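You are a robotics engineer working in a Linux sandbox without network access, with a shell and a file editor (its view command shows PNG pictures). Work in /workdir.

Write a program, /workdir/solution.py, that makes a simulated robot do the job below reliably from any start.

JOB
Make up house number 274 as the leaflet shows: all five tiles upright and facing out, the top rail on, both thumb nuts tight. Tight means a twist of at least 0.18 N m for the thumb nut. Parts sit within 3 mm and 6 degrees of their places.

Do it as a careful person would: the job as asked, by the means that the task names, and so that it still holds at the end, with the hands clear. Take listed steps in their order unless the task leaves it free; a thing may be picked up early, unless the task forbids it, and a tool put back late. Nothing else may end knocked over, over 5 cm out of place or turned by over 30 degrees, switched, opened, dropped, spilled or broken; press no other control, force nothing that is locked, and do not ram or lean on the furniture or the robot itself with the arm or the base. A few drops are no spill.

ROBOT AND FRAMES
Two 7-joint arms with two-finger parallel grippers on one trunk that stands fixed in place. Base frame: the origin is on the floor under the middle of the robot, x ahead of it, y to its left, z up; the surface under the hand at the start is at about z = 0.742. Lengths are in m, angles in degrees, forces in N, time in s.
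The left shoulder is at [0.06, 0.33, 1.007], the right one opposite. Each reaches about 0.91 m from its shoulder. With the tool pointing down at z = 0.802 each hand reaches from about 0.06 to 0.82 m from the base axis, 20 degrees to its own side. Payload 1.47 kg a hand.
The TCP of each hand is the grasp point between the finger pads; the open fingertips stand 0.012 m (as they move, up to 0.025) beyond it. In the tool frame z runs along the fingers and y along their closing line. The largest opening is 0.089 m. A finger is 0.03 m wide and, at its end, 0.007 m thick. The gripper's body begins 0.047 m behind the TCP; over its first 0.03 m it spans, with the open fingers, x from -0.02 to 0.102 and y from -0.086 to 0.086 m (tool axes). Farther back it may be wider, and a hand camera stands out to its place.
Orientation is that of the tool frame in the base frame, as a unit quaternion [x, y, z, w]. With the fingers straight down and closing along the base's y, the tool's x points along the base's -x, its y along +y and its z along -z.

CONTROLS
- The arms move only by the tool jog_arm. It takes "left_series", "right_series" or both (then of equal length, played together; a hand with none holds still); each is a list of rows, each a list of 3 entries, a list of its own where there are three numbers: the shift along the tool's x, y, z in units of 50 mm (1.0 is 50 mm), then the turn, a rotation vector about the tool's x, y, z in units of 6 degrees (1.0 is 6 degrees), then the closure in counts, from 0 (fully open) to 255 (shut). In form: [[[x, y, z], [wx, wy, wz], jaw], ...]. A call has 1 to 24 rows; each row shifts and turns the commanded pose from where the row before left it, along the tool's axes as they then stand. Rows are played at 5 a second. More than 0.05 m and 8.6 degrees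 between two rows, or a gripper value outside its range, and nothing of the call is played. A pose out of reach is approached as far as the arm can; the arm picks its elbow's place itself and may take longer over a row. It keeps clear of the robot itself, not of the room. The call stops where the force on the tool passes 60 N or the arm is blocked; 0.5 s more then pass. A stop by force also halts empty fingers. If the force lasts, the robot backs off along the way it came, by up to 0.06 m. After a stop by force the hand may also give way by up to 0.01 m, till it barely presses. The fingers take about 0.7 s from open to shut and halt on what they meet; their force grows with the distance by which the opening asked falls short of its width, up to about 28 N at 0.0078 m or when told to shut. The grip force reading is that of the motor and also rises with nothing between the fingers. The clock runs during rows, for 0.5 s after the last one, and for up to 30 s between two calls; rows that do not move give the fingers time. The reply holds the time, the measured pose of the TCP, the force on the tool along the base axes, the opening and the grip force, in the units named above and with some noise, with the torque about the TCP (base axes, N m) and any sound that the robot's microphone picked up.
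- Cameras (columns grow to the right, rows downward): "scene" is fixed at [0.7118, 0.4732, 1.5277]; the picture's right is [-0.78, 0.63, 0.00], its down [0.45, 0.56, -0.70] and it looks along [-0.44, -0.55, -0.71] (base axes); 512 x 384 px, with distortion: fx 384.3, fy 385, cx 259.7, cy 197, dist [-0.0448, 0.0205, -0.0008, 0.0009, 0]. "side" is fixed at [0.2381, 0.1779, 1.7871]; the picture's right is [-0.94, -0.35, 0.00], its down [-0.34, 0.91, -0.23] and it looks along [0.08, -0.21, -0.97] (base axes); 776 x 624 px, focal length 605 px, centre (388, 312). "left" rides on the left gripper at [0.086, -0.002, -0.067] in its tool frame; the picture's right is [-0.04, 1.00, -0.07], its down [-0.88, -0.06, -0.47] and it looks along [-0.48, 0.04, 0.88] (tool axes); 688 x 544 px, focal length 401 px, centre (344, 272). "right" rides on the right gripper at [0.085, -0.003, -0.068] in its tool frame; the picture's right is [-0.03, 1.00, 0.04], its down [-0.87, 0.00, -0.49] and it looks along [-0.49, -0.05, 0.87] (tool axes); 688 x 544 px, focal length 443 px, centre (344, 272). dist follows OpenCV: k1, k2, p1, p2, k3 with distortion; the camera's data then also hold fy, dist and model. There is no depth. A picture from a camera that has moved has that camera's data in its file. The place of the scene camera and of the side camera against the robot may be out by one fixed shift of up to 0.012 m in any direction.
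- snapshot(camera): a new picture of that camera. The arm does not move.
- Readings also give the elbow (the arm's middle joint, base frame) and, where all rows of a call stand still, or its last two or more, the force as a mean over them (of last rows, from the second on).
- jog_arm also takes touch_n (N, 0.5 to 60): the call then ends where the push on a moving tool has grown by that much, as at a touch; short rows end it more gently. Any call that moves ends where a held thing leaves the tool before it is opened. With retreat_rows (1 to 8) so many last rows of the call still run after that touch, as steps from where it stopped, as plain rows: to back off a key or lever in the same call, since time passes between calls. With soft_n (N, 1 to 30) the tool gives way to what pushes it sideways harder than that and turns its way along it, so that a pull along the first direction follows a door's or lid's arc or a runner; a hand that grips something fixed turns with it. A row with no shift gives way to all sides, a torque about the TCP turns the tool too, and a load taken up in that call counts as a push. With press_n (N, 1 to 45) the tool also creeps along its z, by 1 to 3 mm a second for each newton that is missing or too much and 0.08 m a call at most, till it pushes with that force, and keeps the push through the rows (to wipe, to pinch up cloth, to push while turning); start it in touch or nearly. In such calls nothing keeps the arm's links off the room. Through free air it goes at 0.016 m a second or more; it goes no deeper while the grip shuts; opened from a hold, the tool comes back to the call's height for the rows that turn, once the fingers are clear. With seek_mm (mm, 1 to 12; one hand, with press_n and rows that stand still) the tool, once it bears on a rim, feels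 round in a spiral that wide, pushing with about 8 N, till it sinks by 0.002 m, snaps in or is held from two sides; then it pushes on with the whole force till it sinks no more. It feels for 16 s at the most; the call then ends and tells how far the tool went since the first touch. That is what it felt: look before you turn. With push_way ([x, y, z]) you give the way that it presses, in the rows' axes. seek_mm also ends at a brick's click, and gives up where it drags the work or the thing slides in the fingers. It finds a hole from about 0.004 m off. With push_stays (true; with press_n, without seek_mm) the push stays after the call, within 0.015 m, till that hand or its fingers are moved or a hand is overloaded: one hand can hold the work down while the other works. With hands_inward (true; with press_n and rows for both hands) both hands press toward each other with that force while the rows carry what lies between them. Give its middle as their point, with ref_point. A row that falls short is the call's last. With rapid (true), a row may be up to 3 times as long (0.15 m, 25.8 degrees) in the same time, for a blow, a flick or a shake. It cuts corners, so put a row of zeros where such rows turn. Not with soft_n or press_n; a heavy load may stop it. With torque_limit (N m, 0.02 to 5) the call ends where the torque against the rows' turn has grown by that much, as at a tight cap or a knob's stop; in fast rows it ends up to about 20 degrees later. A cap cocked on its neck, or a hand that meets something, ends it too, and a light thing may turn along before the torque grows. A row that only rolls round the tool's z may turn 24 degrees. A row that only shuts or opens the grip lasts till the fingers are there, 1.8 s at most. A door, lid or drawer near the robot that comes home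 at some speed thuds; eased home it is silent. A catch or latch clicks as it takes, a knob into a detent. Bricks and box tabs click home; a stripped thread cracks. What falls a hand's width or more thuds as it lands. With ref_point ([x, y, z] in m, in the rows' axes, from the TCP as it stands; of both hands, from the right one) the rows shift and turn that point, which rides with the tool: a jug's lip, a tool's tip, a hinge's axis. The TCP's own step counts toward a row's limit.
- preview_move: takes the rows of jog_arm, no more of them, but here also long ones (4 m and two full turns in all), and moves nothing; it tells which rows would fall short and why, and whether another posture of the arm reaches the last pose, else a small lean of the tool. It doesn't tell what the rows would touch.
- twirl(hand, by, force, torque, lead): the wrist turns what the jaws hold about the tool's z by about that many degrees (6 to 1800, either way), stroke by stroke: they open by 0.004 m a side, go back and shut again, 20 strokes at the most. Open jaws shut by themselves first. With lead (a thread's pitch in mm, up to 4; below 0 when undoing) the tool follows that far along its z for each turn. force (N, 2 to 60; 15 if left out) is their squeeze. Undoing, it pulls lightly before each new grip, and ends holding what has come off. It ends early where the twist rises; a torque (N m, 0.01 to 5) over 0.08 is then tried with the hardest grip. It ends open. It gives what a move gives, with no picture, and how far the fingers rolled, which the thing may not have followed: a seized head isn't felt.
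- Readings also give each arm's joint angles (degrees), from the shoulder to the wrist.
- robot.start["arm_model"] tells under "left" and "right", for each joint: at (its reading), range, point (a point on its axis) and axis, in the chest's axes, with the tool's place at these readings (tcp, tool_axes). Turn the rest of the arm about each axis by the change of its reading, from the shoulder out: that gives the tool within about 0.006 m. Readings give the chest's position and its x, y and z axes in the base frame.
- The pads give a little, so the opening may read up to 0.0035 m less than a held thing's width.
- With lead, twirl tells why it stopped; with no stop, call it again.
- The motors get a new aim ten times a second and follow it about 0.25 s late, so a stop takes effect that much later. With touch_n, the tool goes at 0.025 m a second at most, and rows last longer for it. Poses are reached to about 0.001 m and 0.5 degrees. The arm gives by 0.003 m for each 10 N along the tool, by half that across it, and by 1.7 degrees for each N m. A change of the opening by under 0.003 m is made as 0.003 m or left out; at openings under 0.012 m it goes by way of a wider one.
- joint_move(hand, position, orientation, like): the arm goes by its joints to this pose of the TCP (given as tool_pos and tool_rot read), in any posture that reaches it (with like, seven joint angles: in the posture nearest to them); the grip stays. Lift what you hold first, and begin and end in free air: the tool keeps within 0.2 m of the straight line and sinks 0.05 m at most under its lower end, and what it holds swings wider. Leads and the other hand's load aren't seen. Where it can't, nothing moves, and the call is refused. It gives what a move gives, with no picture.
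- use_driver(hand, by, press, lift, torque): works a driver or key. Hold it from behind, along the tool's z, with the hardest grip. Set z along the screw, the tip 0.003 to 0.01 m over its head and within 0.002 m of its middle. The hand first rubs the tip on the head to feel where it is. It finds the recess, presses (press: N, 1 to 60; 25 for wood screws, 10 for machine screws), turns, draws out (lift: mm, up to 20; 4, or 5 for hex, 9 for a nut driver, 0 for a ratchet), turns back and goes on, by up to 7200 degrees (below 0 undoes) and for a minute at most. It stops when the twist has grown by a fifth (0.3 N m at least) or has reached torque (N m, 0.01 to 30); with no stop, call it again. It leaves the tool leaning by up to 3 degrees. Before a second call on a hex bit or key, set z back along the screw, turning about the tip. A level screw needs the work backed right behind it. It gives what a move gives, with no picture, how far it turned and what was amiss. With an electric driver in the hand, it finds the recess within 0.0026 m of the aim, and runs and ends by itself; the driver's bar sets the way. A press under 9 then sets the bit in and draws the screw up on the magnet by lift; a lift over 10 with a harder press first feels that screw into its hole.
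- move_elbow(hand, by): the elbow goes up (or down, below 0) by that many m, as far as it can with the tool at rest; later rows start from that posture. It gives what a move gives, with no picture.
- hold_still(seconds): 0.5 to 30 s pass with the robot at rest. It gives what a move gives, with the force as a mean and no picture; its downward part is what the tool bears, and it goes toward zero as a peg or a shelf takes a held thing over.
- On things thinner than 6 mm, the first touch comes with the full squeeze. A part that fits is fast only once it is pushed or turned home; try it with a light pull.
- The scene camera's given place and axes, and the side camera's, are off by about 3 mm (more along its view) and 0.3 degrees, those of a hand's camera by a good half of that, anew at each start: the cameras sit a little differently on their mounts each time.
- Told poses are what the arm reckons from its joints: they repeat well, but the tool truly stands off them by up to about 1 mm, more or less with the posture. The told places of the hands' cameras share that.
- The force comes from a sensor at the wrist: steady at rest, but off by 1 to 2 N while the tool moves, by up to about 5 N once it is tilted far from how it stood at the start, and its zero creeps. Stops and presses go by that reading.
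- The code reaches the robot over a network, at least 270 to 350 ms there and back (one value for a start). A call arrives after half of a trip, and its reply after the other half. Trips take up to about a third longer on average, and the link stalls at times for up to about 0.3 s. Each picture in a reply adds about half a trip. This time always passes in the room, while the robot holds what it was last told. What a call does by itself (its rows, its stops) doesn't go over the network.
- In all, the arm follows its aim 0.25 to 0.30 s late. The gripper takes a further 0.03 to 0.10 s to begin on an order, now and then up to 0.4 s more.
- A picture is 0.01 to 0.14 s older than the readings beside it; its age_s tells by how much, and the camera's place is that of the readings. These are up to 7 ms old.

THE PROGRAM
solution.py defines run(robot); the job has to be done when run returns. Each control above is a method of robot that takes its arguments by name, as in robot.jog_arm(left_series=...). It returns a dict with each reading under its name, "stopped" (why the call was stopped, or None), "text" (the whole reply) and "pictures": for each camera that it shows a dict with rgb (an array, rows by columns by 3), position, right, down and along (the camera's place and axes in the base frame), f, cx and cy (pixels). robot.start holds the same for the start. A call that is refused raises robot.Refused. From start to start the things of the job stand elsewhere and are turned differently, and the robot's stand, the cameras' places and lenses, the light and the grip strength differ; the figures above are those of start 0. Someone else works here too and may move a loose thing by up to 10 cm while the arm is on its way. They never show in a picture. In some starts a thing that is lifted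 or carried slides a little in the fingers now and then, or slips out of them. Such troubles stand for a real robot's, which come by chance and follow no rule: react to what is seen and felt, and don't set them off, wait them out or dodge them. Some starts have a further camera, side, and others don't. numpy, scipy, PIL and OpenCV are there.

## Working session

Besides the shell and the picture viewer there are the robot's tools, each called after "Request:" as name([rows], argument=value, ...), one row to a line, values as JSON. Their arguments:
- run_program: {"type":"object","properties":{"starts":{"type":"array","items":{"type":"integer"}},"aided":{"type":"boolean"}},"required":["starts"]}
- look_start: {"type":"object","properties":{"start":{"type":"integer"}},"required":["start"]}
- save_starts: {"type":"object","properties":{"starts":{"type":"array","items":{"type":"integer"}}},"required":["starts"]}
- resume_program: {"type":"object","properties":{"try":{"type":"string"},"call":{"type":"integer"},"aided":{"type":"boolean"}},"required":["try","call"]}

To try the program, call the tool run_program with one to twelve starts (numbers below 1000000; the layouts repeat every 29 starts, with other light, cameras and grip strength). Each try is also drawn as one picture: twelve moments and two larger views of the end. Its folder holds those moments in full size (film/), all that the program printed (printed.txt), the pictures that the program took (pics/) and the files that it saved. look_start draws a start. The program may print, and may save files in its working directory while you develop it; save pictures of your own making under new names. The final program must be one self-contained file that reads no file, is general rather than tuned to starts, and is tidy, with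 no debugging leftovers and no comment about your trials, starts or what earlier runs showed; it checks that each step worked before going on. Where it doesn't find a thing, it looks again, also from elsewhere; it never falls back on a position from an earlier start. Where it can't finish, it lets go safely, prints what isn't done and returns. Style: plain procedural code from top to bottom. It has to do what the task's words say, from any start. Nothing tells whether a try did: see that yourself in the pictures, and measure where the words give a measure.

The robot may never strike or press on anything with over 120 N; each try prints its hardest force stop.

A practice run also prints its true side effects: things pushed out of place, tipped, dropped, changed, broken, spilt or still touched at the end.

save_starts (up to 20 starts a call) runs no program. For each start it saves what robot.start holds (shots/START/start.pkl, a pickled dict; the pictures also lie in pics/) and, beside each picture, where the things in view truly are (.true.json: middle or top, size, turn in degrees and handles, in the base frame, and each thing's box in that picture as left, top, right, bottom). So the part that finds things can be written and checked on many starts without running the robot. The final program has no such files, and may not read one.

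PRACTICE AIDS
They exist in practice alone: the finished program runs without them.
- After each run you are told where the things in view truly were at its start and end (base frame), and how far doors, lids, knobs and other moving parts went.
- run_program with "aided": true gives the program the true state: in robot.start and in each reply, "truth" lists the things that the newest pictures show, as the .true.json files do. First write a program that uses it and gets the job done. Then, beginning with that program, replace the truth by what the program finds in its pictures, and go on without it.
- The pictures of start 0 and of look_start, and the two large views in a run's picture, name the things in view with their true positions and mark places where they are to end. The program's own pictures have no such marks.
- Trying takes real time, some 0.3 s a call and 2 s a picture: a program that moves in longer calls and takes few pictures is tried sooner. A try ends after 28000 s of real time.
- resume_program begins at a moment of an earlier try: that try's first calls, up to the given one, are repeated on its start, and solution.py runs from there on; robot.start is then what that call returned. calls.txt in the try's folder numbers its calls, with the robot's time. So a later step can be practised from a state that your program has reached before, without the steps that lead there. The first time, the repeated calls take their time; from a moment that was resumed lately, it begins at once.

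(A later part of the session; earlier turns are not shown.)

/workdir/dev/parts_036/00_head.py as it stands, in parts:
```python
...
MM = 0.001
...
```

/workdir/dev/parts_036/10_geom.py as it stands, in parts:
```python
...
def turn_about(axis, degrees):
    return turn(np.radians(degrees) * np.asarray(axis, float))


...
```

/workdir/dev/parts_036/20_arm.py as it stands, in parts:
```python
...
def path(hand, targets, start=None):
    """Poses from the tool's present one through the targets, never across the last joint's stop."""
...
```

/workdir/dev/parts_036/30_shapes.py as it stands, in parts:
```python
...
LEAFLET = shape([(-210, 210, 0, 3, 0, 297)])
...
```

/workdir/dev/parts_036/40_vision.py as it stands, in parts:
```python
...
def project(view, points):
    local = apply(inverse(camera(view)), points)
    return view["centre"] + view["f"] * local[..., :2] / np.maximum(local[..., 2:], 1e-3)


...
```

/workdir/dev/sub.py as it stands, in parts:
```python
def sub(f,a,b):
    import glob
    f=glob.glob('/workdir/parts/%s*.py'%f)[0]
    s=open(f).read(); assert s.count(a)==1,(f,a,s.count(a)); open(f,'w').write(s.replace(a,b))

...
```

```bash
cd /workdir && cat parts/60_plan.py parts/62_track.py
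```

```text
# ---------------------------------------------------------------- choosing a hold

def grip(low, yaw, lean, across, spare, cost=0.0, cant=0, along=0, steady=True):
    """A way to hold a part: the tool's pose in the part's axes, the fingers' lowest corner at the height low.

    across is the part's width between the pads and spare what they open beyond it; all lengths in mm.
    A hold that is not steady only serves to get a part out of a tight spot.
    Its pinch is the point (tool axes) on which the pads bear.
    """
    across *= MM * world["scale"]
    slant = np.radians(lean)
    height = low * world["scale"] + 15 * abs(np.sin(slant)) + 0.3 * abs(cant)
    tip = np.array([along + 11 * np.sin(2 * slant), 0, height])
    hold = pose(tip * MM, turn_about(X, cant) @ pointing(0, lean)) @ pose(-tip_reach(across) * Z)
    return {"hold": pose(rotation=turn_about(Z, yaw)) @ hold, "width": across, "opening": across + spare * MM,
            "pinch": apply(inverse(hold), np.array([along, 0, low + 6]) * MM), "steady": steady,
            "cost": cost + (lean / 28) ** 2 + (cant / 2.5) ** 2 + (along / 25) ** 2}


def carried(body):
    return any(rig[hand]["held"] is body for hand in HANDS)


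def fallen(body):
    return body["pose"][2, 2] < 0.8 and not carried(body)


def squared(way):
    """A hold as it is once the pads have turned a part that they met askew flat against them."""
    closing, pinch = way["hold"][:3, 1], apply(way["hold"], way["pinch"])
    return dict(way, hold=nudge(np.r_[0, 0, 0, np.cross(closing, np.round(closing))], pinch) @ way["hold"])


def side_by_side(first, second):
    """Whether two hands have room to hold a body in these ways at once."""
    one, two = (gripper("left", shifted(way["hold"], 2 * Z), way["opening"])[:3] for way in (first, second))
    return 65 < angle_between(first["hold"][:3, 2], second["hold"][:3, 2]) < 115 and clearance(one, two) > 0.012


def rebased(way, rotation, middle=0):
    """A hold carried round a fallen part, about a point so many mm up its axis."""
    return dict(way, hold=pose(middle * MM * world["scale"] * Z, rotation) @ way["hold"], steady=False)


def fallen_tile_grips(tile):
    """Holds from above on a tile that lies flat or stands on an edge."""
    ways = []
    for base in [base for base in Rotation.create_group("O").as_matrix() if tile["pose"][2, :3] @ base[:, 2] > 0.55]:
        length, across, height = np.abs(base.T) @ (50, 8, 80)
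        spare = min(10, OPEN / MM - across * world["scale"])
        for lean, side, depth in itertools.product((-20, 0, 20, 40), (-1, 0, 1), (6, 14) if height < 10 else (12, 20)):
            cost, along = across / 20 + 20 / depth, side * max(length / 2 - 20, 0)
            ways.append(rebased(grip(height / 2 - depth, 0, lean, across, spare, cost, 0, along), base))
    return ways


def fallen_nut_grips(nut):
    """Holds from above on a nut that lies on its head or stands on its rim."""
    turns, low = ((180,), -2.5) if nut["pose"][2, 2] < -0.7 else ((90, -90), -6)
    return [rebased(grip(low, 0, lean, 25, 10, along=along), turn_about(Y, angle), NUT_MIDDLE)
            for angle in turns for lean in range(-30, 61, 15) for along in (-4, 4)]


def fallen_rail_grips():
    """Holds from above on a rail that lies on its side: deep ones beside the scroll, or shallow ones."""
    return [rebased(grip(low, 0, lean, RAIL_TOP, 9, cost, cant, along), turn_about(X, side), RAIL_TOP / 2)
            for side in (90, -90) for lean in (-15, 15, 45) for cant in range(-24, 25, 12)
            for low, cost, spots in ((-7, 0, (-105, -72, 72, 105)), (3, 12, (-72, -25, 25, 72))) for along in spots]


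def grips(body):
    if fallen(body) and body["shape"] is RAIL:
        return fallen_rail_grips()
    if fallen(body):
        return fallen_tile_grips(body) if body["shape"] is TILE else fallen_nut_grips(body)
    if body["shape"] is TILE:
        return [grip(low + up, yaw + half, lean, across, spare, cost + up / 8)
                for low, yaw, across, spare, cost in ((12.5, 0, 8, 18, 0), (16, 90, 50, 8, 2))
                for up in (0, 8) for half in (0, 180) for lean in range(-60, 61, 10)]
    if body["shape"] is RAIL:
        ways = [grip(2, 0, lean, 20, 24 if carried(body) else 9, 0, cant, along)
                for lean in range(-30, 61, 15) for cant in range(-9, 10, 3) for along in range(-50, 51, 25)]
        kinds = ((2, 20, 0, (-50, 0, 50)), (2, 20, 30, (-100, 100)), (16, 4, 40, (0,)))
        return ways + [grip(low, 0, lean, across, 6, cost, cant, along, False)
                       for lean in (-15, 15, 45) for cant in range(-24, 25, 6)
                       for low, across, cost, spots in kinds for along in spots]
    ways = [grip(2, 0, lean, 25, 12) for lean in range(-30, 61, 10)]
    return ways + [grip(1.7, 0, lean, 25, 8, 0, cant, along, False)
                   for lean in (-20, -10, 0, 10, 25, 45) for cant in (-15, 0, 15) for along in (-6, 0, 6)]


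def alike(body, matrix):
    """All poses in which the part is the same as in this one."""
    step = 15 if body["shape"] is NUT else 180 if body["shape"] is RAIL else 360
    return [matrix @ pose(rotation=turn_about(Z, yaw)) for yaw in range(0, 360, step)]


def in_place(body, seat):
    """Whether a part rests on its seat; for a nut it is enough that it is started on its stud."""
    limits = (0.016, 20) if body["shape"] is NUT else (0.003, 6)
    return not carried(body) and any(within(body["pose"], place, *limits) for place in alike(body, seat))


def fits(way, target, opening, body):
    """Whether the gripper, open and shut, has room at the target, apart from the body that it is to hold."""
    parts, shut = gripper(way["hand"], target, opening), fingers({"tool": target, "opening": way["width"]})
    return (clearance(parts[:2] + shut, everything(body)) > 1.2 * MM
            and clearance(parts[2:], everything(body)) > (6 if way["steady"] else 3) * MM)


def easiest(body, way, place, last=False):
    """How the hand best holds the body at a place: the cost, the body's pose and the height of letting go."""
    if last and not way["steady"]:
        return np.inf, None, 0
    hand, is_tile = way["hand"], body["shape"] is TILE
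    places = alike(body, place)
    steps = [(0, 0), (0.03, 0), (0.09, 0)] if is_tile else [(0, 0), (0.035, 0)]
    if last and body["shape"] is NUT:
        steps += [(0, -60)]
    targets = [[shifted(matrix, rise * Z) @ pose(rotation=turn_about(Z, yaw)) @ way["hold"] for rise, yaw in steps]
               for matrix in places]
    costs = [max(strain(hand, target) for target in row) for row in targets]
    opening = way["width"] + 5 * MM if last else way["opening"]
    for index in np.argsort(costs)[:np.isfinite(costs).sum()]:
        for drop in np.arange(0, 0.041, 0.004) if last and is_tile else (0,):
            if all(fits(way, shifted(target, max(drop - rise, 0) * Z), opening, body)
                   for target, (rise, _) in zip(targets[index], steps)):
                return costs[index] + 60 * drop, places[index], drop
    return np.inf, None, 0


def bay(index):
    return on_part(world["frame"], BAYS[index], -0.3, BAY_FLOOR + 40)


def base_under(seat):
    """The frame or the holder to which a tile's seat belongs."""
    bases = [world["frame"], *of_shape(HOLDER)]
    return min(bases, key=lambda base: norm((inverse(base["pose"]) @ seat)[:2, 3] * [1, 10]))


def table_places(body):
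    """Free places for a body on the table before the frame; a tile lies flat there, and a rail may stay on its side."""
    lyings = [pose()]
    if body["shape"] is TILE:
        flat = turn_about(X, np.copysign(90, body["pose"][2, 1]))
        lyings = [pose(0.004 * Z, turn_about(Z, yaw) @ flat) for yaw in range(0, 360, 90)]
    if body["shape"] is RAIL and body["pose"][2, 2] < 0.8:
        lyings += [pose(0.01 * Z, turn_about(X, side)) for side in (90, -90)]
    places = [on_part(world["frame"], x, y, 0) @ lying
              for x in (-40, 40, -120, 120, -200, 200) for y in (-90, -115) for lying in lyings]
    return [place for place in places
            if clearance([dict(body, pose=shifted(place, 0.009 * Z))], everything(body)) > 0.008]


def free_seats(tile):
    seats = [on_part(holder, x, 0, SLOT_FLOOR + 40) for holder in of_shape(HOLDER) for x in SLOTS]
    return [seat for seat in seats + [bay(index) for index in range(len(BAYS))]
            if all(gap(seat, item["pose"])[0] > 0.03 for item in everything(tile))]


def stopovers(body):
    """Free places where a body can be set down for a new hold."""
    if body["shape"] is NUT and fallen(body):
        return []
    if body["shape"] is not TILE or fallen(body):
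        return table_places(body)
    return [place for seat in free_seats(body) for place in (seat, half_turned(seat))]


def meeting(giving, taking):
    """Where above the table a body best passes from one hand's hold to the other's: the cost and the body's pose."""
    best = (np.inf, None, 0)
    if giving["hand"] != taking["hand"] and side_by_side(giving, taking):
        both = {way["hand"]: way["hold"] for way in (giving, taking)}
        left, right = (both[hand][:3, 2] for hand in HANDS)
        square = unit(np.array([np.cross(left, right), right - left, -left - right]))
        for x, y, swing in itertools.product((-150, -50, 50, 150), (-70, -130), (-25, 0, 25)):
            place = pose(on_part(world["frame"], x, y, 180)[:3, 3], turn_about(Z, swing) @ square)
            cost = sum(strain(hand, place @ hold) for hand, hold in both.items())
            cost += (swing / 25) ** 2 + (place[1, 3] / 0.1) ** 2
            if cost < best[0]:
                cost += sum(500 * (0.04 - room(hand, place @ hold)) for hand, hold in both.items())
                best = min(best, (cost, place, 0), key=lambda option: option[0])
    return best


def handing(body, way):
    """What it costs to pass a tile or the rail from this hold to the other hand, which takes it by its top."""
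    if body["shape"] is RAIL:
        tops = [grip(2, 0, 15, 20, 24, along=along) for along in (-25, 25)]
    else:
        tops = [grip(12, half, lean, 8, 18) for half in (0, 180) for lean in (-40, 0, 40)]
        tops += [grip(16, yaw, 0, 50, 8, 4) for yaw in (90, 270)]
    return min(top["cost"] + meeting(squared(way), dict(top, hand=other(way["hand"])))[0] for top in tops), None, 0


def tipping(nut, way):
    """Where a fallen nut is best set down: from its head on to its rim, or from there tipped till it rights itself.

    If the hold allows neither, the nut is just taken to a freer place.
    """
    spots = table_places(nut)
    for tilt in (90, 180) if nut["pose"][2, 2] < -0.7 else (40, 55, 90):
        places = [shifted(spot, 0.021 * Z) @ pose(rotation=turn_about(Z, yaw) @ turn_about(Y, side * tilt))
                  for spot in spots for yaw in range(0, 360, 30) for side in (-1, 1)]
        options = [(strain(way["hand"], place @ way["hold"]) + 10 * gap(place, nut["pose"])[0] + tilt / 3, place, 0)
                   for place in places if (place @ way["hold"])[2, 2] < -0.45]
        for option in sorted(options, key=lambda option: option[0])[:40]:
            if fits(way, option[1] @ way["hold"], way["opening"], nut):
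                return option
    return np.inf, None, 0


def last_leg(body, way, goal):
    """How a hold ends at best. A fallen nut is tipped; other fallen parts go to the other hand, with no goal."""
    if not fallen(body):
        return easiest(body, way, goal, True)
    return tipping(body, way) if body["shape"] is NUT else handing(body, way)


def plan(body, goal):
    """The first of the moves, each in one hold, that take a body to its goal most easily."""
    ways = [dict(way, hand=hand) for way in grips(body) for hand in HANDS]
    tolls = np.array([way["cost"] + 5 * body.get("failed", []).count(index) + 14 for index, way in enumerate(ways)])
    table = [[meeting(body["move"], way) if carried(body) else easiest(body, way, body["pose"]) for way in ways],
             [last_leg(body, way, goal) for way in ways]]
    if min(toll + start[0] + end[0] for toll, start, end in zip(tolls, *table)) > (45 if fallen(body) else 28):
        table += [[easiest(body, way, place) for way in ways] for place in stopovers(body)]
    costs = np.array([[entry[0] for entry in row] for row in table])
    legs = costs[:, None] + costs + tolls
    totals = legs[0, 1:] + shortest_path(legs.min(2), indices=1)[1:, None]
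    stop, index = np.unravel_index(totals.argmin(), totals.shape)
    _, end, drop = table[stop + 1][index]
    return dict(ways[index], index=index, cost=totals.min(), start=table[0][index][1], goal=end, drop=drop,
                last=stop == 0 and not fallen(body))


def plan_strokes(nut, descent):
    """The hold, its first pose and the angle of the strokes with which a nut is run down most quickly."""
    best = {"cost": np.inf}
    for way, hand in itertools.product([way for way in grips(nut) if way["steady"]], HANDS):
        places = alike(nut, nut["pose"])
        costs = np.array([strain(hand, place @ way["hold"]) for place in places])
        for index in np.flatnonzero(np.isfinite(costs)):
            if not fits(dict(way, hand=hand), shifted(places[index] @ way["hold"], -descent * Z), way["opening"], nut):
                costs[index] = np.inf
        for count, index in itertools.product(range(2, 13, 2), range(len(places))):
            cost = way["cost"] + costs[np.arange(index - count, index + 1)].max() + 60 / count
            if cost < best["cost"]:
                best = dict(way, hand=hand, cost=cost, start=places[index], angle=15 * count)
    if best["cost"] == np.inf:
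        raise RuntimeError("no hand has room to turn it")
    return best


# ---------------------------------------------------------------- keeping track of the parts

def refit(body, views, sigmas, pivot=np.zeros(3), screens=(), slides=(0,)):
    """The pose near a body's expected one that the pictures bear out best; notes how well as its fit."""
    others, best = [*everything(body), *screens], {"fit": -1}
    for breadth, slide in itertools.product((0, 1, 3), slides):
        start = shifted(body["pose"], -slide * Z)
        trial = dict(body, pose=start)
        if breadth:
            search(trial, views, breadth * sigmas, others, pivot)
        refine(trial, views, max(breadth, 1) * sigmas / 2, others, pivot, (6, 4, 3), start)
        trial["fit"] = agreement(trial, views, others)
        if trial["fit"] > best["fit"] + 0.05 + 0.02 * breadth:
            best = trial
        if best["fit"] > 0.7:
            break
    body["fit"] = best["fit"]
    return best["pose"]


def move_with_tiles(body, matrix):
    for tile in of_shape(TILE):
        if tile["holder"] is body:
            tile["pose"] = matrix @ inverse(body["pose"]) @ tile["pose"]
    body["pose"] = matrix


def still_there(body, views, least=0.4):
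    """Refits a resting body to new pictures; False if they don't show it about where it was."""
    up = np.round(np.abs(body["pose"][2, :3]))
    matrix = refit(body, views, spread(*(2 - 1.5 * up), *(1.5 * up + X if body["shape"] is TILE else 0.7 * up)))
    near = gap(matrix, body["pose"])[0] < 0.012
    if near and body["fit"] > max(least, 0.4):
        move_with_tiles(body, matrix)
    return near and body["fit"] > least


def slid_along(rail, views, others):
    """The pose along a rail's own line that suits its ends best; its long edges fit anywhere on that line."""
    places = [rail["pose"] @ pose(along * MM * X) for along in range(-110, 111)]
    return max(places, key=lambda place: agreement(dict(rail, pose=place), views, others))


def see_in_hand(body, move, view):
    """Refits a held body; between the pads it can only slide and pivot."""
    hand, closing = move["hand"], np.round(np.abs(move["hold"][:3, 1]))
    sigmas = spread(*(2.5 - 2.2 * closing), *(0.3 + 2.2 * closing))
    screens = [] if view["hand"] == hand else gripper(hand, tool(hand), width(hand))
    if body["shape"] is RAIL:
        sigmas[[0, 3]] = 4 * MM if screens else 1e-7, 0.005 + np.abs(move["hold"][1:3, 1]).min()
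    slides = np.arange(0, 0.025, 0.006) if screens and body["shape"] is TILE else (0,)
    matrix = refit(body, [view], sigmas, apply(inverse(body["pose"]) @ tool(hand), move["pinch"]), screens, slides)
    if body["fit"] > 0.35 and screens and body["shape"] is RAIL:
        body["pose"] = slid_along(dict(body, pose=matrix), [view], screens)
        matrix = refit(body, [view], sigmas, screens=screens)
    if body["fit"] > 0.4:
        body["pose"] = matrix


def show(body, move):
    """Holds a body before the other hand's camera, over the table, to see how it has slid in the fingers."""
    hand, helper = move["hand"], other(move["hand"])
    toward = 90 if hand == "left" else -90
    square = turn_about(Z, -90 - heading(move["hold"][:3, 1])) @ move["hold"][:3, :3]
    options = []
    for x, y, swing, slant in itertools.product((-150, -50, 50, 150), (-60, -140, -220), (-25, 0, 25), (-20, 20)):
        target = pose(on_part(world["frame"], x, y, 240)[:3, 3], turn_about(Z, swing + slant) @ square)
        rotation = pointing(swing - toward, 30, swing + toward)
        post = pose(target[:3, 3] - 0.03 * Z - rotation @ apply(mount(helper), 0.33 * Z), rotation)
        cost = strain(hand, target) + strain(helper, post) - 500 * (room(hand, target) + room(helper, post))
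        options.append((cost + (swing / 25) ** 2 + (y / 200) ** 2 + (x / 200) ** 2, target, post))
    _, target, post = min(options, key=lambda option: option[0])
    rig[helper]["opening"] = OPEN
    if travel(hand, target) and travel(helper, post):
        see_in_hand(body, move, photo(helper))
    park(helper)


def is_home(body, seat):
    """Looks from the front, if need be from several sides, whether a part is on its seat; a tile must show its face."""
    for aside in (0, 0.6, -0.6):
        view = look_at(seat[:3, 3], unit(world["frame"]["pose"][:3, :3] @ [aside, -1, 0.9]), 0.28)
        if body["shape"] is TILE:
            seen = face_seen(seat, [view], [], 0.7) == body["face"]
        else:
            seen = gap(refit(body, [view], spread(1, 0.7, 2, 0, 0.3, 0.3)), seat)[0] < 0.005 and body["fit"] > 0.33
        if seen and (body["shape"] is not RAIL or blackness(body, [view]) > 0.5):
            return True
    return False


def likeliest_place(body, views):
    """The body as the pictures show it best, apart from the other known ones; None if they don't show it."""
    known, world["things"] = world["things"], everything(body)
    outline, raised = body["shape"], body["pose"][2, 3] > world["table"] + 0.02
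    found = [fitted(outline, body["pose"], views, spread(2, 2, 2 * raised, 0, 0, 1), holder=body.get("holder"))]
    if outline is TILE:
        found += [fitted(TILE, seat, views, spread(1, 1, 1, 1, 0, 1), holder=base_under(seat))
                  for seat in free_seats(body)]
    else:
        found += (find_holders if outline is HOLDER else find_rails if outline is RAIL else find_nuts)(views)
        found += [fitted(outline, body["seat"], views, spread(1, 1, 3, 0, 0, 0.3))] if "seat" in body else []
    sure, likely = (0.72, 0.67) if outline is TILE else (0.68, 0.6) if outline is RAIL else (0.55, 0.67)
    found = ([item for item in found if item["fit"] > sure]
             or [item for item in find_dropped(outline, views, body["pose"]) if item["fit"] > likely])
    world["things"] = known
    return max(found, key=lambda item: likelihood(item, body["pose"]), default=None)


def twins(body, matrix):
    """The poses in which a part has about the same outline as in this one."""
    middle = NUT_MIDDLE * MM * Z * (body["shape"] is NUT)
    axes = (Z, X, Y) if body["shape"] is TILE else (X,) if body["shape"] is NUT else (Z,)
    return [matrix] + [matrix @ nudge(np.r_[0, 0, 0, np.pi * axis], middle) for axis in axes]


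def twin_seen(body, matrix, views):
    """Of a pose's twins, the one that agrees with what shows of a tile's face and is nearest to its last pose."""
    options = []
    for twin in twins(body, matrix):
        likeness = max(likenesses(twin, views, others).get(body.get("face"), 0.5) for others in ([], everything(body)))
        options.append((-likeness, gap(twin, body["pose"])[1], twin))
    return min(options, key=lambda option: option[:2])[2]


def how_it_lies(body, views):
    """Refits a part to close pictures; False if they don't show it. Another tile that lies there is noted as such."""
    sigmas, trials = spread(2, 2, 2, 3, *[0.5 if body["shape"] is RAIL else 3] * 2), []
    for start in twins(body, body["pose"]) if body["shape"] is NUT else [body["pose"]]:
        body["pose"] = start
        trials.append((refit(body, views, sigmas), body["fit"]))
    matrix, fit = max(trials, key=lambda trial: trial[1])
    if fit < 0.5:
        return False
    matrix = shifted(matrix, max(-clearance([dict(body, pose=matrix)], []), world["table"] - matrix[2, 3], 0) * Z)
    if body["shape"] is TILE:
        names = {face_seen(twin, views, []) for twin in twins(body, matrix)} - {None}
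        if names and body["face"] not in names:
            name = names.pop()
            stranger = min(of_shape(TILE),
                           key=lambda tile: (tile.get("face", name) != name, gap(tile["pose"], matrix)[0]))
            stranger["face"] = name
            stranger.update(pose=twin_seen(stranger, matrix, views), holder=body["holder"])
            return False
        matrix = twin_seen(body, matrix, views)
    body["pose"] = matrix
    return True


def inspect(body):
    """Looks closely at a part from two sides; tells whether it is there."""
    axis = 2 if body["shape"] is NUT or body["shape"] is RAIL and fallen(body) else 1
    aside = body["pose"][:3, axis if abs(body["pose"][2, axis]) < 0.7 else 0] * (X + Y)
    return how_it_lies(body, [look_at(body["pose"][:3, 3], unit(side * aside + Z), 0.22) for side in (0.7, -0.7)])


def find_again(body):
    """Looks over the whole table for a part that is not where it was, and notes what else has been moved."""
    last = body["pose"]
    for shift in OVERVIEW_SHIFTS:
        views, body["pose"] = overview(shift), last
        on_table = [item for item in of_shape(HOLDER) + of_shape(RAIL) + of_shape(NUT)
                    if item is not body and item["pose"][2, 3] < world["table"] + 0.02]
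        for item in on_table + [body]:
            found = likeliest_place(item, views)
            if found:
                move_with_tiles(item, found["pose"] if item["shape"] is NUT else twin_seen(item, found["pose"], views))
                item["holder"] = found.get("holder")
        plain = found and "dropped" not in found and (body["shape"] is HOLDER or body["shape"] is RAIL)
        if plain or found and inspect(body):
            return
    raise RuntimeError("it is not to be seen anywhere")
```

```bash
cd /workdir && cat parts/40_vision.py; cat dev/t40.py
```

```text
# ---------------------------------------------------------------- pictures

def camera_pose(picture):
    axes = np.column_stack([picture["right"], picture["down"], picture["along"]])
    return pose(picture["position"], Rotation.from_matrix(axes).as_matrix())


def as_view(hand, picture, opening):
    return {"hand": hand, "rgb": np.asarray(picture["rgb"], np.uint8), "f": picture["f"], "opening": opening,
            "centre": np.array([picture["cx"], picture["cy"]]) - 0.5,
            "tool": camera_pose(picture) @ inverse(rig[hand]["mount"])}


def photo(hand):
    return as_view(hand, call("snapshot", camera=hand)["pictures"][hand], width(hand))


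def mount(hand):
    return rig[hand]["mount"] @ rig[hand]["trim"]


def camera(view):
    return view["tool"] @ mount(view["hand"])


def project(view, points):
    local = apply(inverse(camera(view)), points)
    return view["centre"] + view["f"] * local[..., :2] / np.maximum(local[..., 2:], 1e-3)


def sample(image, pixels):
    pixels = np.clip(pixels, -9, 9999).astype(np.float32)
    return np.concatenate([cv2.remap(image, pixels[row:row + 30000], None, cv2.INTER_LINEAR, None, cv2.BORDER_REPLICATE)
                           for row in range(0, len(pixels), 30000)])


def in_picture(view, pixels, border=5):
    return ((pixels > border) & (pixels < np.array(view["rgb"].shape[1::-1]) - 1 - border)).all(-1)


def blurred(image, sigma):
    return cv2.GaussianBlur(image, (0, 0), sigma)


def tones(view):
    """The picture with its dark tones spread, so that edges on black parts count too."""
    if "tones" not in view:
        view["tones"] = blurred(np.sqrt(view["rgb"].astype(np.float32) + 6), 0.7)
    return view["tones"]


def placement(body):
    """Takes the points of a body's shape into the base frame."""
    return body["pose"] @ np.diag([body.get("scale", world["scale"])] * 3 + [1])


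def fingers(view):
    """Both fingers as they stand in a view; y points away from the grip and z ends at the tip."""
    place = np.array([0, view["opening"] / 2, tip_reach(view["opening"])])
    return [{"shape": FINGER, "scale": 1.0, "pose": view["tool"] @ pose(rotation=turn_about(Z, half)) @ pose(place)}
            for half in (0, 180)]


def hidden(points, eye, bodies):
    """Which points a body screens from the eye."""
    screened = np.zeros(len(points), bool)
    for body in bodies:
        to_body = np.linalg.inv(placement(body))
        start = apply(to_body, points).T.copy()
        rate = 1 / (apply(to_body, eye)[:, None] - start + 1e-12)
        for box in body["shape"]["boxes"]:
            low, high = (box[:, :1] + 0.1 * MM - start) * rate, (box[:, 1:] - 0.1 * MM - start) * rate
            screened |= np.minimum(low, high).max(0, initial=0) < np.maximum(low, high).min(0, initial=1)
    return screened


def in_sight(view, points, bodies=()):
    return in_picture(view, project(view, points)) & ~hidden(points, camera(view)[:3, 3], [*bodies, *fingers(view)])


def edges_in_view(body, view, others=(), crowded=False):
    """Points of the shape on edges that the view shows, their normals in the picture and their edges' numbers."""
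    eye = camera(view)[:3, 3]
    skip = int(np.clip(norm(body["pose"][:3, 3] - eye) / 0.12, 1, 3)) if len(body["shape"]["edges"]) > 600 else 1
    edges, numbers = body["shape"]["edges"][::skip], body["shape"]["numbers"][::skip]
    points = apply(placement(body), edges[:, 0])
    tangents, first, second = (edges[:, k] @ body["pose"][:3, :3].T for k in (1, 2, 3))
    sight = unit(eye - points)
    facing = ((first * sight).sum(1) >= 0).astype(int) + ((second * sight).sum(1) >= 0)
    keep = (facing > 0) & (np.abs((tangents * sight).sum(1)) < 0.97) & in_picture(view, project(view, points))
    keep[keep] = in_sight(view, points[keep], [body, *(item for item in others if item is not body)])
    pixels = project(view, points[keep])
    normals = unit(project(view, points[keep] + MM * tangents[keep]) - pixels)[:, ::-1] * [1, -1]
    clear = np.ones(len(pixels), bool)
    if not crowded and len(pixels):
        i, j = cKDTree(pixels).query_pairs(4.5, output_type="ndarray").T
        apart = np.abs(((pixels[i] - pixels[j]) * normals[i]).sum(1))
        clash = (np.abs((normals[i] * normals[j]).sum(1)) > 0.995) & (apart > 0.4) & (apart < 3)
        clear[np.r_[i[clash], j[clash]]] = False
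        clear |= facing[keep] == 1
    return edges[keep, 0][clear], normals[clear], numbers[keep][clear]


def nearest_edges(view, pixels, normals, radius):
    """How far along each normal the picture has an edge (pixels), and how clear it is (0 to 1)."""
    steps = np.arange(-radius - 1, radius + 1.01, 0.5)
    across = pixels[:, None] + steps[:, None] * normals[:, None]
    tangents = (normals[:, ::-1] * [1, -1])[:, None]
    profile = sum(sample(tones(view), across + k * tangents) for k in (-2, -1, 0, 1, 2)) / 5
    slope = norm(profile[:, 2:] - profile[:, :-2])
    before, middle, after = slope[:, :-2], slope[:, 1:-1], slope[:, 2:]
    merit = np.sqrt(middle) * np.exp(-0.5 * (steps[2:-2] / (0.8 * radius)) ** 2) * (middle >= before) * (middle > after)
    best = np.arange(len(pixels)), merit.argmax(1)
    before, middle, after = before[best], middle[best], after[best]
    curvature = np.minimum(before - 2 * middle + after, -1e-6)
    offsets = steps[2:-2][best[1]] + np.clip(0.25 * (before - after) / curvature, -1, 1)
    return offsets, (merit[best] > 0) * middle ** 2 / (middle ** 2 + 0.3 ** 2)


# ---------------------------------------------------------------- fitting shapes to pictures

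def spread(x, y, z, about_x, about_y, about_z):
    """Uncertainty along and about a body's own axes, from mm and degrees."""
    return np.maximum(np.r_[np.array([x, y, z]) * MM, np.radians([about_x, about_y, about_z])], 1e-7)


def nudge(step, pivot=np.zeros(3)):
    """A shift and a turn about a pivot, given as six numbers."""
    return pose(step[:3] + pivot, turn(step[3:])) @ pose(-pivot)


def edge_field(view, sigma):
    """Blurred strength of the picture's edges by their doubled direction."""
    if sigma not in view:
        dx, dy = (cv2.Sobel(tones(view), cv2.CV_32F, k, 1 - k, scale=0.125) for k in (1, 0))
        xx, yy, xy = (dx * dx).sum(2), (dy * dy).sum(2), (dx * dy).sum(2)
        power = xx + yy + 1e-9
        field = np.dstack([xx - yy, 2 * xy]) / (power + 0.6 * np.sqrt(power))[..., None]
        view[sigma] = blurred(field, sigma) * max(1.0, sigma / 1.5)
    return view[sigma]


def search(body, views, sigmas, others=(), pivot=np.zeros(3), blurs=(6, 6, 3, 3, 1.5, 1.5, 0.6), count=300):
    """Coarse fit: draws poses round the best ones so far, against ever sharper edges."""
    random = np.random.default_rng(0)
    start, mean, covariance = body["pose"], np.zeros(6), np.eye(6)
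    for sigma in blurs:
        draws = mean + random.standard_normal((count, 6)) @ np.linalg.cholesky(covariance).T
        draws[0] = mean
        turns = turn(draws[:, 3:] * sigmas[3:]).transpose(0, 2, 1)
        total, used = np.zeros(count), 1
        for view in views:
            local, normals, _ = edges_in_view(body, view, others, crowded=True)
            if len(local) < 8:
                continue
            local, (nx, ny) = local[::len(local) // 400 + 1], normals[::len(local) // 400 + 1].T
            arms = local * body.get("scale", world["scale"]) - pivot
            points = arms @ turns + pivot + (draws * sigmas)[:, None, :3]
            field = sample(edge_field(view, sigma), project(view, apply(start, points)))
            total += np.maximum(field[..., 0] * (nx * nx - ny * ny) + field[..., 1] * 2 * nx * ny, 0).sum(1)
            used += len(local)
        best = draws[np.argsort(0.001 * (draws ** 2) @ (sigmas > 1e-6) - total / used)[:count // 12]]
        mean = best[:3].mean(0)
        covariance = (best - mean).T @ (best - mean) / len(best) + 0.05 * covariance
        body["pose"] = start @ nudge(mean * sigmas, pivot)


def edge_terms(body, view, seen, radius):
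    """Offsets to the picture's edges, their weights, the points and the offsets' rates by those points.

    The points of one edge share its error in the model, so a long edge counts little more than a short one.
    """
    local, normals, numbers = seen
    points = apply(placement(body), local)
    offsets, clarity = nearest_edges(view, project(view, points), normals, radius)
    seen_at = apply(inverse(camera(view)), points)
    rates = np.c_[normals, -(normals * seen_at[:, :2]).sum(1) / seen_at[:, 2]] * view["f"] / seen_at[:, 2:]
    shared = 0.15 ** 2 + (0.12 * MM * view["f"] / seen_at[:, 2]) ** 2
    weights = clarity / (1 + offsets ** 2 / (shared + (0.3 * radius) ** 2))
    weights /= 0.6 + shared * np.bincount(numbers, weights)[numbers]
    return offsets, weights, points, rates @ camera(view)[:3, :3].T


def twist_rates(points, rates, frame):
    return np.c_[rates @ frame[:3, :3], np.cross(points - frame[:3, 3], rates) @ frame[:3, :3]]


def refine(body, views, sigmas, others=(), pivot=np.zeros(3), radii=(4, 2.5, 2), expected=None):
    """Fine fit by least squares on the edges, held to the expected pose where the pictures say little."""
    anchor = (body["pose"] if expected is None else expected) @ pose(pivot)
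    for radius in radii:
        sights = [(view, edges_in_view(body, view, others)) for view in views]
        for _ in range(3):
            centre = body["pose"] @ pose(pivot)
            moved = inverse(anchor) @ centre
            matrix, pull = np.diag(sigmas ** -2.0), -np.r_[moved[:3, 3], rotvec(moved[:3, :3])] / sigmas ** 2
            for view, seen in sights:
                if len(seen[0]):
                    offsets, weights, points, rates = edge_terms(body, view, seen, radius)
                    slopes = twist_rates(points, rates, centre)
                    matrix += slopes.T * weights @ slopes
                    pull += slopes.T @ (weights * offsets)
            body["pose"] = body["pose"] @ nudge(np.linalg.solve(matrix, pull), pivot)


def agreement(body, views, others=()):
    """How well the pictures bear out a body's edges, from 0 to 1."""
    total, count = 0.0, 0
    for view in views:
        local, normals, _ = edges_in_view(body, view, others)
        if len(local):
            offsets, clarity = nearest_edges(view, project(view, apply(placement(body), local)), normals, 3)
            total += (clarity * np.exp(-0.5 * (offsets / 1.2) ** 2)).sum()
            count += len(local)
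    return total / (count + 10)


def calibrate(bodies, views, radii=(5, 3, 2, 2)):
    """Fits the cameras' mounts, the parts' common scale and the table's height along with standing bodies.

    The fingers tie each camera to its tool; each view's own pose may give a little.
    """
    sigmas = np.r_[0.05, 0.01, np.tile(spread(2, 2, 4, 0.2, 0.2, 0.2), 2),
                   np.tile(spread(9, 9, 0.1, 0.03, 0.03, 5), len(bodies)),
                   np.tile(spread(0.3, 0.3, 0.3, 0.04, 0.04, 0.04), len(views))]
    slots = np.arange(2, len(sigmas)).reshape(-1, 6)
    total = np.zeros(len(sigmas))
    for hand, slot in zip(HANDS, slots):
        total[slot] = np.r_[rig[hand]["trim"][:3, 3], rotvec(rig[hand]["trim"][:3, :3])]
    views = [dict(view, tones=tones(view)) for view in views]
    for radius in radii:
        sights = [[edges_in_view(body, view, world["things"]) for body in bodies + fingers(view)] for view in views]
        for _ in range(3):
            matrix, pull = np.diag(sigmas ** -2.0), -total / sigmas ** 2
            for view, view_slot, sight in zip(views, slots[2 + len(bodies):], sights):
                for index, (body, seen) in enumerate(zip(bodies + fingers(view), sight)):
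                    if not len(seen[0]):
                        continue
                    offsets, weights, points, rates = edge_terms(body, view, seen, radius)
                    slopes, where = -twist_rates(points, rates, camera(view)), slots[HANDS.index(view["hand"])]
                    if index < len(bodies):
                        slopes = np.c_[slopes, ((points - body["pose"][:3, 3]) * rates).sum(1), rates[:, 2],
                                       twist_rates(points, rates, body["pose"]),
                                       -twist_rates(points, rates, view["tool"])]
                        where = np.r_[where, 0, 1, slots[2 + index], view_slot]
                    matrix[np.ix_(where, where)] += slopes.T * weights @ slopes
                    pull[where] += slopes.T @ (weights * offsets)
            step = np.linalg.solve(matrix, pull)
            total += step
            world["scale"] *= 1 + step[0]
            world["table"] += step[1]
            for hand, slot in zip(HANDS, slots):
                rig[hand]["trim"] = rig[hand]["trim"] @ nudge(step[slot])
            for body, slot in zip(bodies, slots[2:]):
                body["pose"] = shifted(body["pose"] @ nudge(step[slot]), step[1] * Z)
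            for view, slot in zip(views, slots[2 + len(bodies):]):
                view["tool"] = view["tool"] @ nudge(step[slot])


def trim_by_fingers(hand, views):
    """Shifts a camera's mount till both fingers stand where its pictures show them."""
    views = [view for view in views if view["hand"] == hand]
    for step, sigma in ((1.2 * MM, 3), (0.3 * MM, 1.5)):
        shifts = step * np.array(list(itertools.product(range(-6, 7), range(-6, 7), range(-10, 11))))
        total = -0.2 * (norm(shifts) / (3 * MM)) ** 2
        field = sum(edge_field(view, sigma) for view in views) / len(views)
        for finger in fingers(views[0]):
            local, normals, _ = edges_in_view(finger, views[0])
            points = apply(placement(finger), local) - (shifts @ camera(views[0])[:3, :3].T)[:, None]
            nx, ny = normals.T
            total += (sample(field, project(views[0], points)) * np.c_[nx * nx - ny * ny, 2 * nx * ny]).sum((1, 2))
        rig[hand]["trim"] = rig[hand]["trim"] @ pose(shifts[total.argmax()])


"survey on a clean run's pictures, with memory peaks"
from off import *
import tracemalloc,resource
d='runs/'+sys.argv[1];s=int(d.split('start')[1])
st=pickle.load(open(f'/workdir/shots/{s%29}/start.pkl','rb'))
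start(s%29)
P={h:load(f'{d}/pics/000_{h}.png') for h in S.HANDS}
if os.path.exists(f'shots/{s}/start.pkl'):start(s)
V=views(d)[:8]
S.glide=lambda *a,**k:None;S.overview=lambda sh:V
tracemalloc.start()
def wrap(n):
    f=getattr(S,n)
    def g(*a,**k):
        tracemalloc.reset_peak();t=time.time();r=f(*a,**k);c,p=tracemalloc.get_traced_memory()
        print(n,'now %d peak %d MB  maxrss %d  %.0fs'%(c>>20,p>>20,resource.getrusage(0).ru_maxrss>>10,time.time()-t));return r
    setattr(S,n,g)
for n in 'trim_by_fingers find_frame find_leaflet find_holders find_rails find_nuts'.split():wrap(n)
print('base',resource.getrusage(0).ru_maxrss>>10)
S.survey()
print(np.array([[*b['pose'][:3,3]*1000,S.heading(b['pose'][:,0])] for b in S.everything() if b['shape'] is not S.TILE]),S.world['scale'])
```

```bash
cd /workdir && cat parts/50_find.py parts/55_survey.py
```

```text
# ---------------------------------------------------------------- finding the parts

def warmth(view):
    """Wood, clay and brass against the grey room."""
    logs = np.log(blurred(view["rgb"].astype(np.float32), 1) + 8)
    ratio = logs[..., 0] - logs[..., 2]
    return np.clip((ratio - np.percentile(ratio, 35) - 0.1) / 0.4, 0, 2)


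def darkness(view):
    """Narrow black things."""
    if "darkness" not in view:
        light = np.log(blurred(view["rgb"].astype(np.float32).mean(2), 1.5) + 4)
        size = int(view["f"] * 0.045 / (camera(view)[2, 3] - world["table"]))
        dips = cv2.morphologyEx(light, cv2.MORPH_BLACKHAT, np.ones((size, size)))
        view["darkness"] = np.clip(dips / 0.6, 0, 1) * (warmth(view) < 0.5)
    return view["darkness"]


def change(view):
    """Where a picture differs from the first one that was taken from about the same place."""
    old = min(world["first views"], key=lambda item: np.dot(gap(camera(item), camera(view)), (1, 0.01)))
    corners = camera(view)[:3, 3] * (X + Y) + world["table"] * Z + 0.1 * spokes(4)
    warp = cv2.getPerspectiveTransform(*(np.float32(project(item, corners)) for item in (old, view)))
    before = tones(view).copy()
    cv2.warpPerspective(tones(old), warp, before.shape[1::-1], before, borderMode=cv2.BORDER_TRANSPARENT)
    ratio = blurred(np.log(tones(view) / before), 1.5)
    return np.clip(norm(ratio - 0.7 * ratio.mean(2, keepdims=True)) / 0.05 - 0.6, 0, 1)


def patches(views, feature, size, count, others=(), cell=0.003):
    """Poses on the table where an oblong (length, width, height in mm) stands out most by the feature."""
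    length, breadth, height = np.array(size) * MM * world["scale"]
    grid = np.stack(np.meshgrid(np.arange(0.12, 1.08, cell), np.arange(-0.95, 0.65, cell), world["table"] + height,
                                indexing="ij"), -1)[:, :, 0]
    total, weight = np.zeros((2, *grid.shape[:2]), np.float32)
    for view in views:
        pixels = project(view, grid)
        seen = in_picture(view, pixels)
        seen[seen] = in_sight(view, grid[seen], others)
        steep = seen * unit(camera(view)[:3, 3] - grid)[..., 2] ** 6
        total += steep * sample(feature(view), pixels)
        weight += steep
    from_above = total / (weight + 0.02)
    reach = int(length / 2 / cell) + 8
    offsets = np.stack(np.meshgrid(*[np.arange(-reach, reach + 1) * cell] * 2, indexing="ij"), -1)
    yaws = np.arange(0, 180, 3 if length > 0.1 else 15)
    responses = []
    for yaw in yaws:
        beyond = np.abs(offsets @ turn_about(Z, yaw)[:2, :2]) - [length / 2, breadth / 2]
        core = beyond.max(2) <= 0
        rims = [(beyond[..., k] > 0.003) & (beyond[..., k] < 0.014) & (beyond[..., 1 - k] <= 0) for k in (0, 1)]
        responses.append(cv2.filter2D(from_above, -1, core / core.sum() - sum(rim / rim.sum() for rim in rims) / 2))
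    best, yaw_index = np.max(responses, 0), np.argmax(responses, 0)
    found = []
    for _ in range(count):
        if best.max() < 0.08:
            break
        at = np.unravel_index(best.argmax(), best.shape)
        found.append(pose(grid[at] - height * Z, turn_about(Z, yaws[yaw_index[at]])))
        best[(np.abs(apply(inverse(found[-1]), grid))[..., :2] < [0.7 * length, 0.7 * breadth + 0.005]).all(2)] = 0
    return found


def on_part(body, x, y, z):
    """The pose at a nominal place (mm) of a body."""
    return body["pose"] @ pose(np.array([x, y, z]) * MM * world["scale"])


def half_turned(matrix):
    return matrix @ pose(rotation=turn_about(Z, 180))


def facing_robot(matrix):
    return matrix if matrix[:3, 1] @ matrix[:3, 3] > 0 else half_turned(matrix)


def blackness(rail, views):
    """How black the pictures are both along a rail and on its scroll, from 0 to 1. Its edges alone match too much."""
    shares = []
    for spots in (RAIL_UNDERSIDE, RAIL_SCROLL):
        points = apply(placement(rail), np.array(spots) * MM)
        values = [value for view in views
                  for value in sample(darkness(view), project(view, points)[None])[0, in_sight(view, points)]]
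        shares.append(sum(values) / (len(values) + 1))
    return min(shares)


def plausible(body, views):
    """A tile can't lie inside other things. A rail looks black, though less so on the frame than on the table."""
    place = body["pose"][:3, 3]
    if body["shape"] is TILE:
        return not all(hidden(place[None], camera(view)[:3, 3], everything())[0] for view in views)
    return body["shape"] is not RAIL or blackness(body, views) > (0.5 if place[2] < world["table"] + 0.08 else 0.15)


def fitted(outline, start, views, sigmas, **traits):
    body = {"shape": outline, "pose": start, **traits}
    views = [view for view in views if in_picture(view, project(view, start[:3, 3]), -40)]
    search(body, views, sigmas, everything())
    refine(body, views, sigmas, everything())
    body["fit"] = agreement(body, views, everything()) if plausible(body, views) else 0.0
    return body


def find_frame(views):
    """Finds the stand with its frame, and from them the kit's scale and the table's height."""
    starts = patches(views, lambda view: np.minimum(2 * warmth(view) + darkness(view), 1), (360, 70, 15), 9)
    starts = [facing_robot(start) @ pose(back * Y) for start in starts for back in (0, 0.025)]
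    for scales in ((0.95, 1.0, 1.05), np.arange(0.91, 1.11, 0.024)):
        trials = [fitted(FRAME, start, views, spread(14, 10, 7, 0, 0, 3), scale=scale)
                  for start in starts for scale in scales]
        best = max(trials, key=lambda trial: trial["fit"])
        starts = [shifted(best["pose"], (TABLE - best["pose"][2, 3]) / 2 * Z)]
    world["scale"], world["table"] = best["scale"], best["pose"][2, 3]
    world["frame"] = {"shape": FRAME, "pose": best["pose"]}
    world["things"] += [world["frame"]]
    calibrate(everything(), views, (8, 5, 3, 2))
    return agreement(world["frame"], views, everything()) > 0.55


def best_places(outline, views, feature, size, count):
    """Fits a shape to the likeliest patches on the table; the best fit comes first."""
    sigmas = spread(3 + size[0] / 30, 3 + size[1] / 8, 0, 0, 0, 3)
    trials = [fitted(outline, facing_robot(start), views, sigmas)
              for start in patches(views, feature, size, count, everything())
              if gap(start, world["frame"]["pose"])[0] < 0.7]
    found = []
    for body in sorted(trials, key=lambda trial: -trial["fit"]):
        if body["fit"] > 0.52 and all(gap(body["pose"], item["pose"])[0] > 0.015 for item in found + everything()):
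            found.append(body)
    return found


def find_holders(views):
    return best_places(HOLDER, views, warmth, (288, 56, 20), 5)


def find_rails(views):
    return best_places(RAIL, views, darkness, (320, 20, 11), 3)


def find_nuts(views):
    return [body for body in best_places(NUT, views, warmth, (22, 22, 11), 8) if is_brass_ring(body, views)]


def is_brass_ring(nut, views):
    """Whether the top is evenly yellow round a darker hole, in most pictures that show it."""
    spots = apply(placement(nut), (np.vstack([7.5 * spokes(24), 0 * Z]) + 12.8 * Z) * MM)
    votes = []
    for view in views:
        if in_sight(view, spots, everything()).all():
            logs = np.log(sample(view["rgb"], project(view, spots)[None])[0] + 8.0)
            red, green, blue = np.median(logs[:-1], 0)
            yellow = green - blue > 0.2 and red > green - 0.1
            votes.append(yellow and red - logs[-1, 0] > 0.1 and logs[:-1, 0].std() < 0.2)
    return 2 * sum(votes) >= max(len(votes), 1)


def likelihood(body, near):
    return body["fit"] - 0.3 * gap(body["pose"], near)[0]


def find_dropped(outline, views, near):
    """Fits a shape in its ways of resting, on the table or on other things, where the table has changed near a pose."""
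    screens = [body for body in everything() if body["shape"] is not HOLDER and body["shape"] is not FRAME]
    trials, random = [], np.random.default_rng(0)
    for size, height, rotation in outline.get("restings", ()):
        spots = sorted(patches(views, change, size, 20, screens), key=lambda spot: gap(spot, near)[0])
        for spot, yaw, free in itertools.product(spots[:8], outline["yaws"], (0, 1)):
            start = spot @ pose((height + 12 * free) * MM * world["scale"] * Z, turn_about(Z, yaw) @ rotation)
            sigmas = spread(9, 9, 7 * free, 9 * free, 9 * free, 7).reshape(2, 3) @ np.abs(rotation)
            trials.append(fitted(outline, start, views, sigmas.ravel()))
    for sigmas in [spread(*[size] * 6) for size in (6, 4, 2)]:
        for trial in 4 * sorted(trials, key=lambda trial: -likelihood(trial, near))[:8]:
            rival = fitted(outline, trial["pose"] @ nudge(random.normal(0, sigmas)), views, sigmas)
            if rival["fit"] > trial["fit"] + 0.02:
                trial.update(rival)
    return [dict(trial, dropped=True) for trial in trials]


def find_leaflet(views):
    """Finds the leaflet that leans behind the frame, so that the hands can keep off it."""
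    turns = [pose(rotation=turn_about(Z, yaw) @ turn_about(X, -LEAFLET_LEAN)) for yaw in range(-28, 29, 4)]
    places = np.array([on_part(world["frame"], x, y, 5) @ turned
                       for x in range(-280, 281, 20) for y in range(40, 360, 10) for turned in turns])
    points, tangents = LEAFLET["edges"][::25, 0], LEAFLET["edges"][::25, 1]
    total = np.zeros(len(places))
    for view in views:
        here, there = (project(view, p @ places[:, :3, :3].transpose(0, 2, 1) + places[:, None, :3, 3])
                       for p in (points, points + MM * tangents))
        tx, ty = np.moveaxis(unit(there - here), -1, 0)
        field = sample(edge_field(view, 6), here)
        total += ((field[..., 0] * (ty * ty - tx * tx) - field[..., 1] * 2 * tx * ty) * in_picture(view, here)).sum(1)
    trials = [fitted(LEAFLET, places[total.argmax()], views, spread(20, 8, 1, 1, 0, 2), scale=scale)
              for scale in (0.92, 0.96, 1.0, 1.04, 1.08)]
    return dict(max(trials, key=lambda body: body["fit"]), shape=EASEL)


def overview(shift):
    """Pictures of the whole work area from high above, by each hand in turn."""
    stations = {"right": [(0.48, -0.22, 22), (0.70, -0.18, 29), (0.65, -0.48, 29), (0.48, -0.58, 22)],
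                "left": [(0.48, 0.02, 22), (0.69, 0.03, 29), (0.69, 0.28, 29), (0.48, 0.28, 22)]}
    views = []
    for hand, places in stations.items():
        get_ready(hand, OPEN)
        for x, y, lean in places:
            rotation = pointing(0, lean)
            travel(hand, pose(np.array([x, y, 1.23]) + shift - rotation @ mount(hand)[:3, 3], rotation))
            views.append(photo(hand))
    return views


def survey():
    """Finds every part of the kit; if one is missing, it looks again from other places."""
    views = [as_view(hand, rig["robot"].start["pictures"][hand], width(hand)) for hand in HANDS]
    for hand in HANDS:
        glide(hand, aloft(hand, tool(hand), 1.12, 0.05), 0.04)
    for shift in OVERVIEW_SHIFTS:
        views += overview(shift)
        world.update(scale=1.0, table=TABLE, things=[])
        for hand in HANDS:
            trim_by_fingers(hand, views)
        if not find_frame(views):
            continue
        world["things"] += [find_leaflet(views)]
        world["things"] += find_holders(views)[:2]
        world["things"] += [{"shape": TILE, "pose": on_part(holder, x, 0, SLOT_FLOOR + 40), "holder": holder}
                            for holder in of_shape(HOLDER) for x in SLOTS]
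        world["things"] += find_rails(views)[:1]
        world["things"] += find_nuts(views)[:2]
        if [len(of_shape(outline)) for outline in (HOLDER, RAIL, NUT)] == [2, 1, 2]:
            world["first views"] = views[len(HANDS):]
            return views
    raise RuntimeError("the frame, the two holders, the rail and the two nuts were not all found")
```

```bash
cd /workdir && python3 dev/t40.py 036_start1008 2>&1 | tail -16; python3 - <<'E'
import sys; sys.path.insert(0,'dev')
from sub import sub
sub('50','''    yaws = np.arange(0, 180, 3 if length > 0.1 else 15)
    responses = []
    for yaw in yaws:
''','''    best, yaws = np.zeros((2, *from_above.shape), np.float32)
    for yaw in range(0, 180, 3 if length > 0.1 else 15):
''')
sub('50','''        responses.append(cv2.filter2D(from_above, -1, core / core.sum() - sum(rim / rim.sum() for rim in rims) / 2))
    best, yaw_index = np.max(responses, 0), np.argmax(responses, 0)
''','''        response = cv2.filter2D(from_above, -1, core / core.sum() - sum(rim / rim.sum() for rim in rims) / 2)
        yaws[response > best] = yaw
        best = np.maximum(best, response)
''')
sub('50','turn_about(Z, yaws[yaw_index[at]])','turn_about(Z, float(yaws[at]))')
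sub('50','''    points, tangents = LEAFLET["edges"][::25, 0], LEAFLET["edges"][::25, 1]
    total = np.zeros(len(places))
    for view in views:
        here, there = (project(view, p @ places[:, :3, :3].transpose(0, 2, 1) + places[:, None, :3, 3])
                       for p in (points, points + MM * tangents))
''','''    total = np.zeros(len(places))
    for view, edges in itertools.product(views, np.array_split(LEAFLET["edges"][::25], 8)):
        here, there = (project(view, points @ places[:, :3, :3].transpose(0, 2, 1) + places[:, None, :3, 3])
                       for points in (edges[:, 0], edges[:, 0] + MM * edges[:, 1]))
''')
E
cd dev && python3 t40.py 036_start1008 2>&1 | tail -3; cd ..;  python3 dev/t40.py 036_start1008 2>&1 | tail -16; cat parts/57_read.py | tail -45
```

```text
base 111
trim_by_fingers now 50 peak 80 MB  maxrss 207  0s
trim_by_fingers now 100 peak 130 MB  maxrss 254  0s
find_frame now 171 peak 244 MB  maxrss 365  32s
find_leaflet now 171 peak 336 MB  maxrss 530  4s
find_holders now 171 peak 301 MB  maxrss 530  2s
find_rails now 171 peak 301 MB  maxrss 530  2s
find_nuts now 171 peak 206 MB  maxrss 530  2s
[[ 649.67   -39.171  748.112  -96.568]
 [ 805.486  -92.742  754.025  -91.754]
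 [ 422.808 -171.157  748.112  -98.414]
 [ 461.     205.807  748.112 -105.233]
 [ 531.129  -34.015  748.113  -99.785]
 [ 742.228  203.797  748.112    1.643]
 [ 569.933 -242.431  748.112  179.63 ]] 1.0726821175528853
    c=json.load(open(f+'.json'))
                ~~~~^^^^^^^^^^^
FileNotFoundError: [Errno 2] No such file or directory: 'runs/036_start1008/pics/000_left.json'
base 112
trim_by_fingers now 50 peak 80 MB  maxrss 206  0s
trim_by_fingers now 100 peak 130 MB  maxrss 250  0s
find_frame now 171 peak 194 MB  maxrss 324  33s
find_leaflet now 171 peak 194 MB  maxrss 330  4s
find_holders now 171 peak 192 MB  maxrss 330  2s
find_rails now 171 peak 192 MB  maxrss 331  2s
find_nuts now 171 peak 191 MB  maxrss 331  2s
[[ 649.67   -39.171  748.112  -96.568]
 [ 805.486  -92.742  754.025  -91.754]
 [ 422.808 -171.157  748.112  -98.414]
 [ 461.     205.807  748.112 -105.233]
 [ 531.129  -34.015  748.113  -99.785]
 [ 742.228  203.797  748.112    1.643]
 [ 569.933 -242.431  748.112  179.63 ]] 1.0726821175528853
        slant = unit(matrix[:3, 3] - camera(view)[:3, 3]) @ matrix[:3, 1]
        if slant > 0.25 and in_sight(view, spots[6:-6:6, 6:-6:6].reshape(-1, 3), others).mean() > 0.9:
            patch = blurred(sample(tones(view), project(view, spots))[..., 1], 1.2)
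            patch /= np.percentile(patch, 88, axis=1, keepdims=True)
            for index, name in enumerate(FACES):
                glyph = np.float32([["#+-.".index(cell) for cell in row] for row in GLYPHS[index::len(FACES)]])
                likeness = cv2.matchTemplate(patch, cv2.resize(glyph, None, fx=3, fy=3), cv2.TM_CCOEFF_NORMED).max()
                found[name] = max(found.get(name, 0), float(likeness))
    return found


def face_seen(matrix, views, others, least=0.8):
    """The name of the glyph that the pictures show clearly on the front of a tile at that pose, or None."""
    found = likenesses(matrix, views, others)
    return max((name for name in found if found[name] > least), key=found.get, default=None)


def read_tile(tile, views):
    """Names a tile's face if a picture shows it, and turns its pose so that the face is its front."""
    for matrix in (tile["pose"], half_turned(tile["pose"])):
        name = face_seen(matrix, views, everything(tile))
        if name:
            tile.update(face=name, pose=matrix)


def read_tiles(views):
    """Looks at both sides of the holders, then at single tiles, till the five tiles of the number are known."""
    tiles, holders = of_shape(TILE), of_shape(HOLDER)
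    for bodies, height, distance in ((holders, 50, 0.3), (holders, 50, 0.26), (tiles, 0, 0.2)):
        for body, side in itertools.product(bodies, (1, -1)):
            unread = [tile for tile in tiles if "face" not in tile and (body is tile or body is tile["holder"])]
            if unread:
                toward = unit(side * body["pose"][:3, 1] + Z)
                views.append(look_at(on_part(body, 0, 0, height)[:3, 3], toward, distance))
                if not still_there(unread[0]["holder"], views[-1:]):
                    find_again(unread[0]["holder"])
            for tile in unread:
                read_tile(tile, views)
            faces = [tile.get("face") for tile in tiles]
            if all(faces.count(face) >= NUMBER.count(face) for face in NUMBER):
                return
        find_again(holders[0])
    raise RuntimeError("the five tiles of the number were not all recognised")
```

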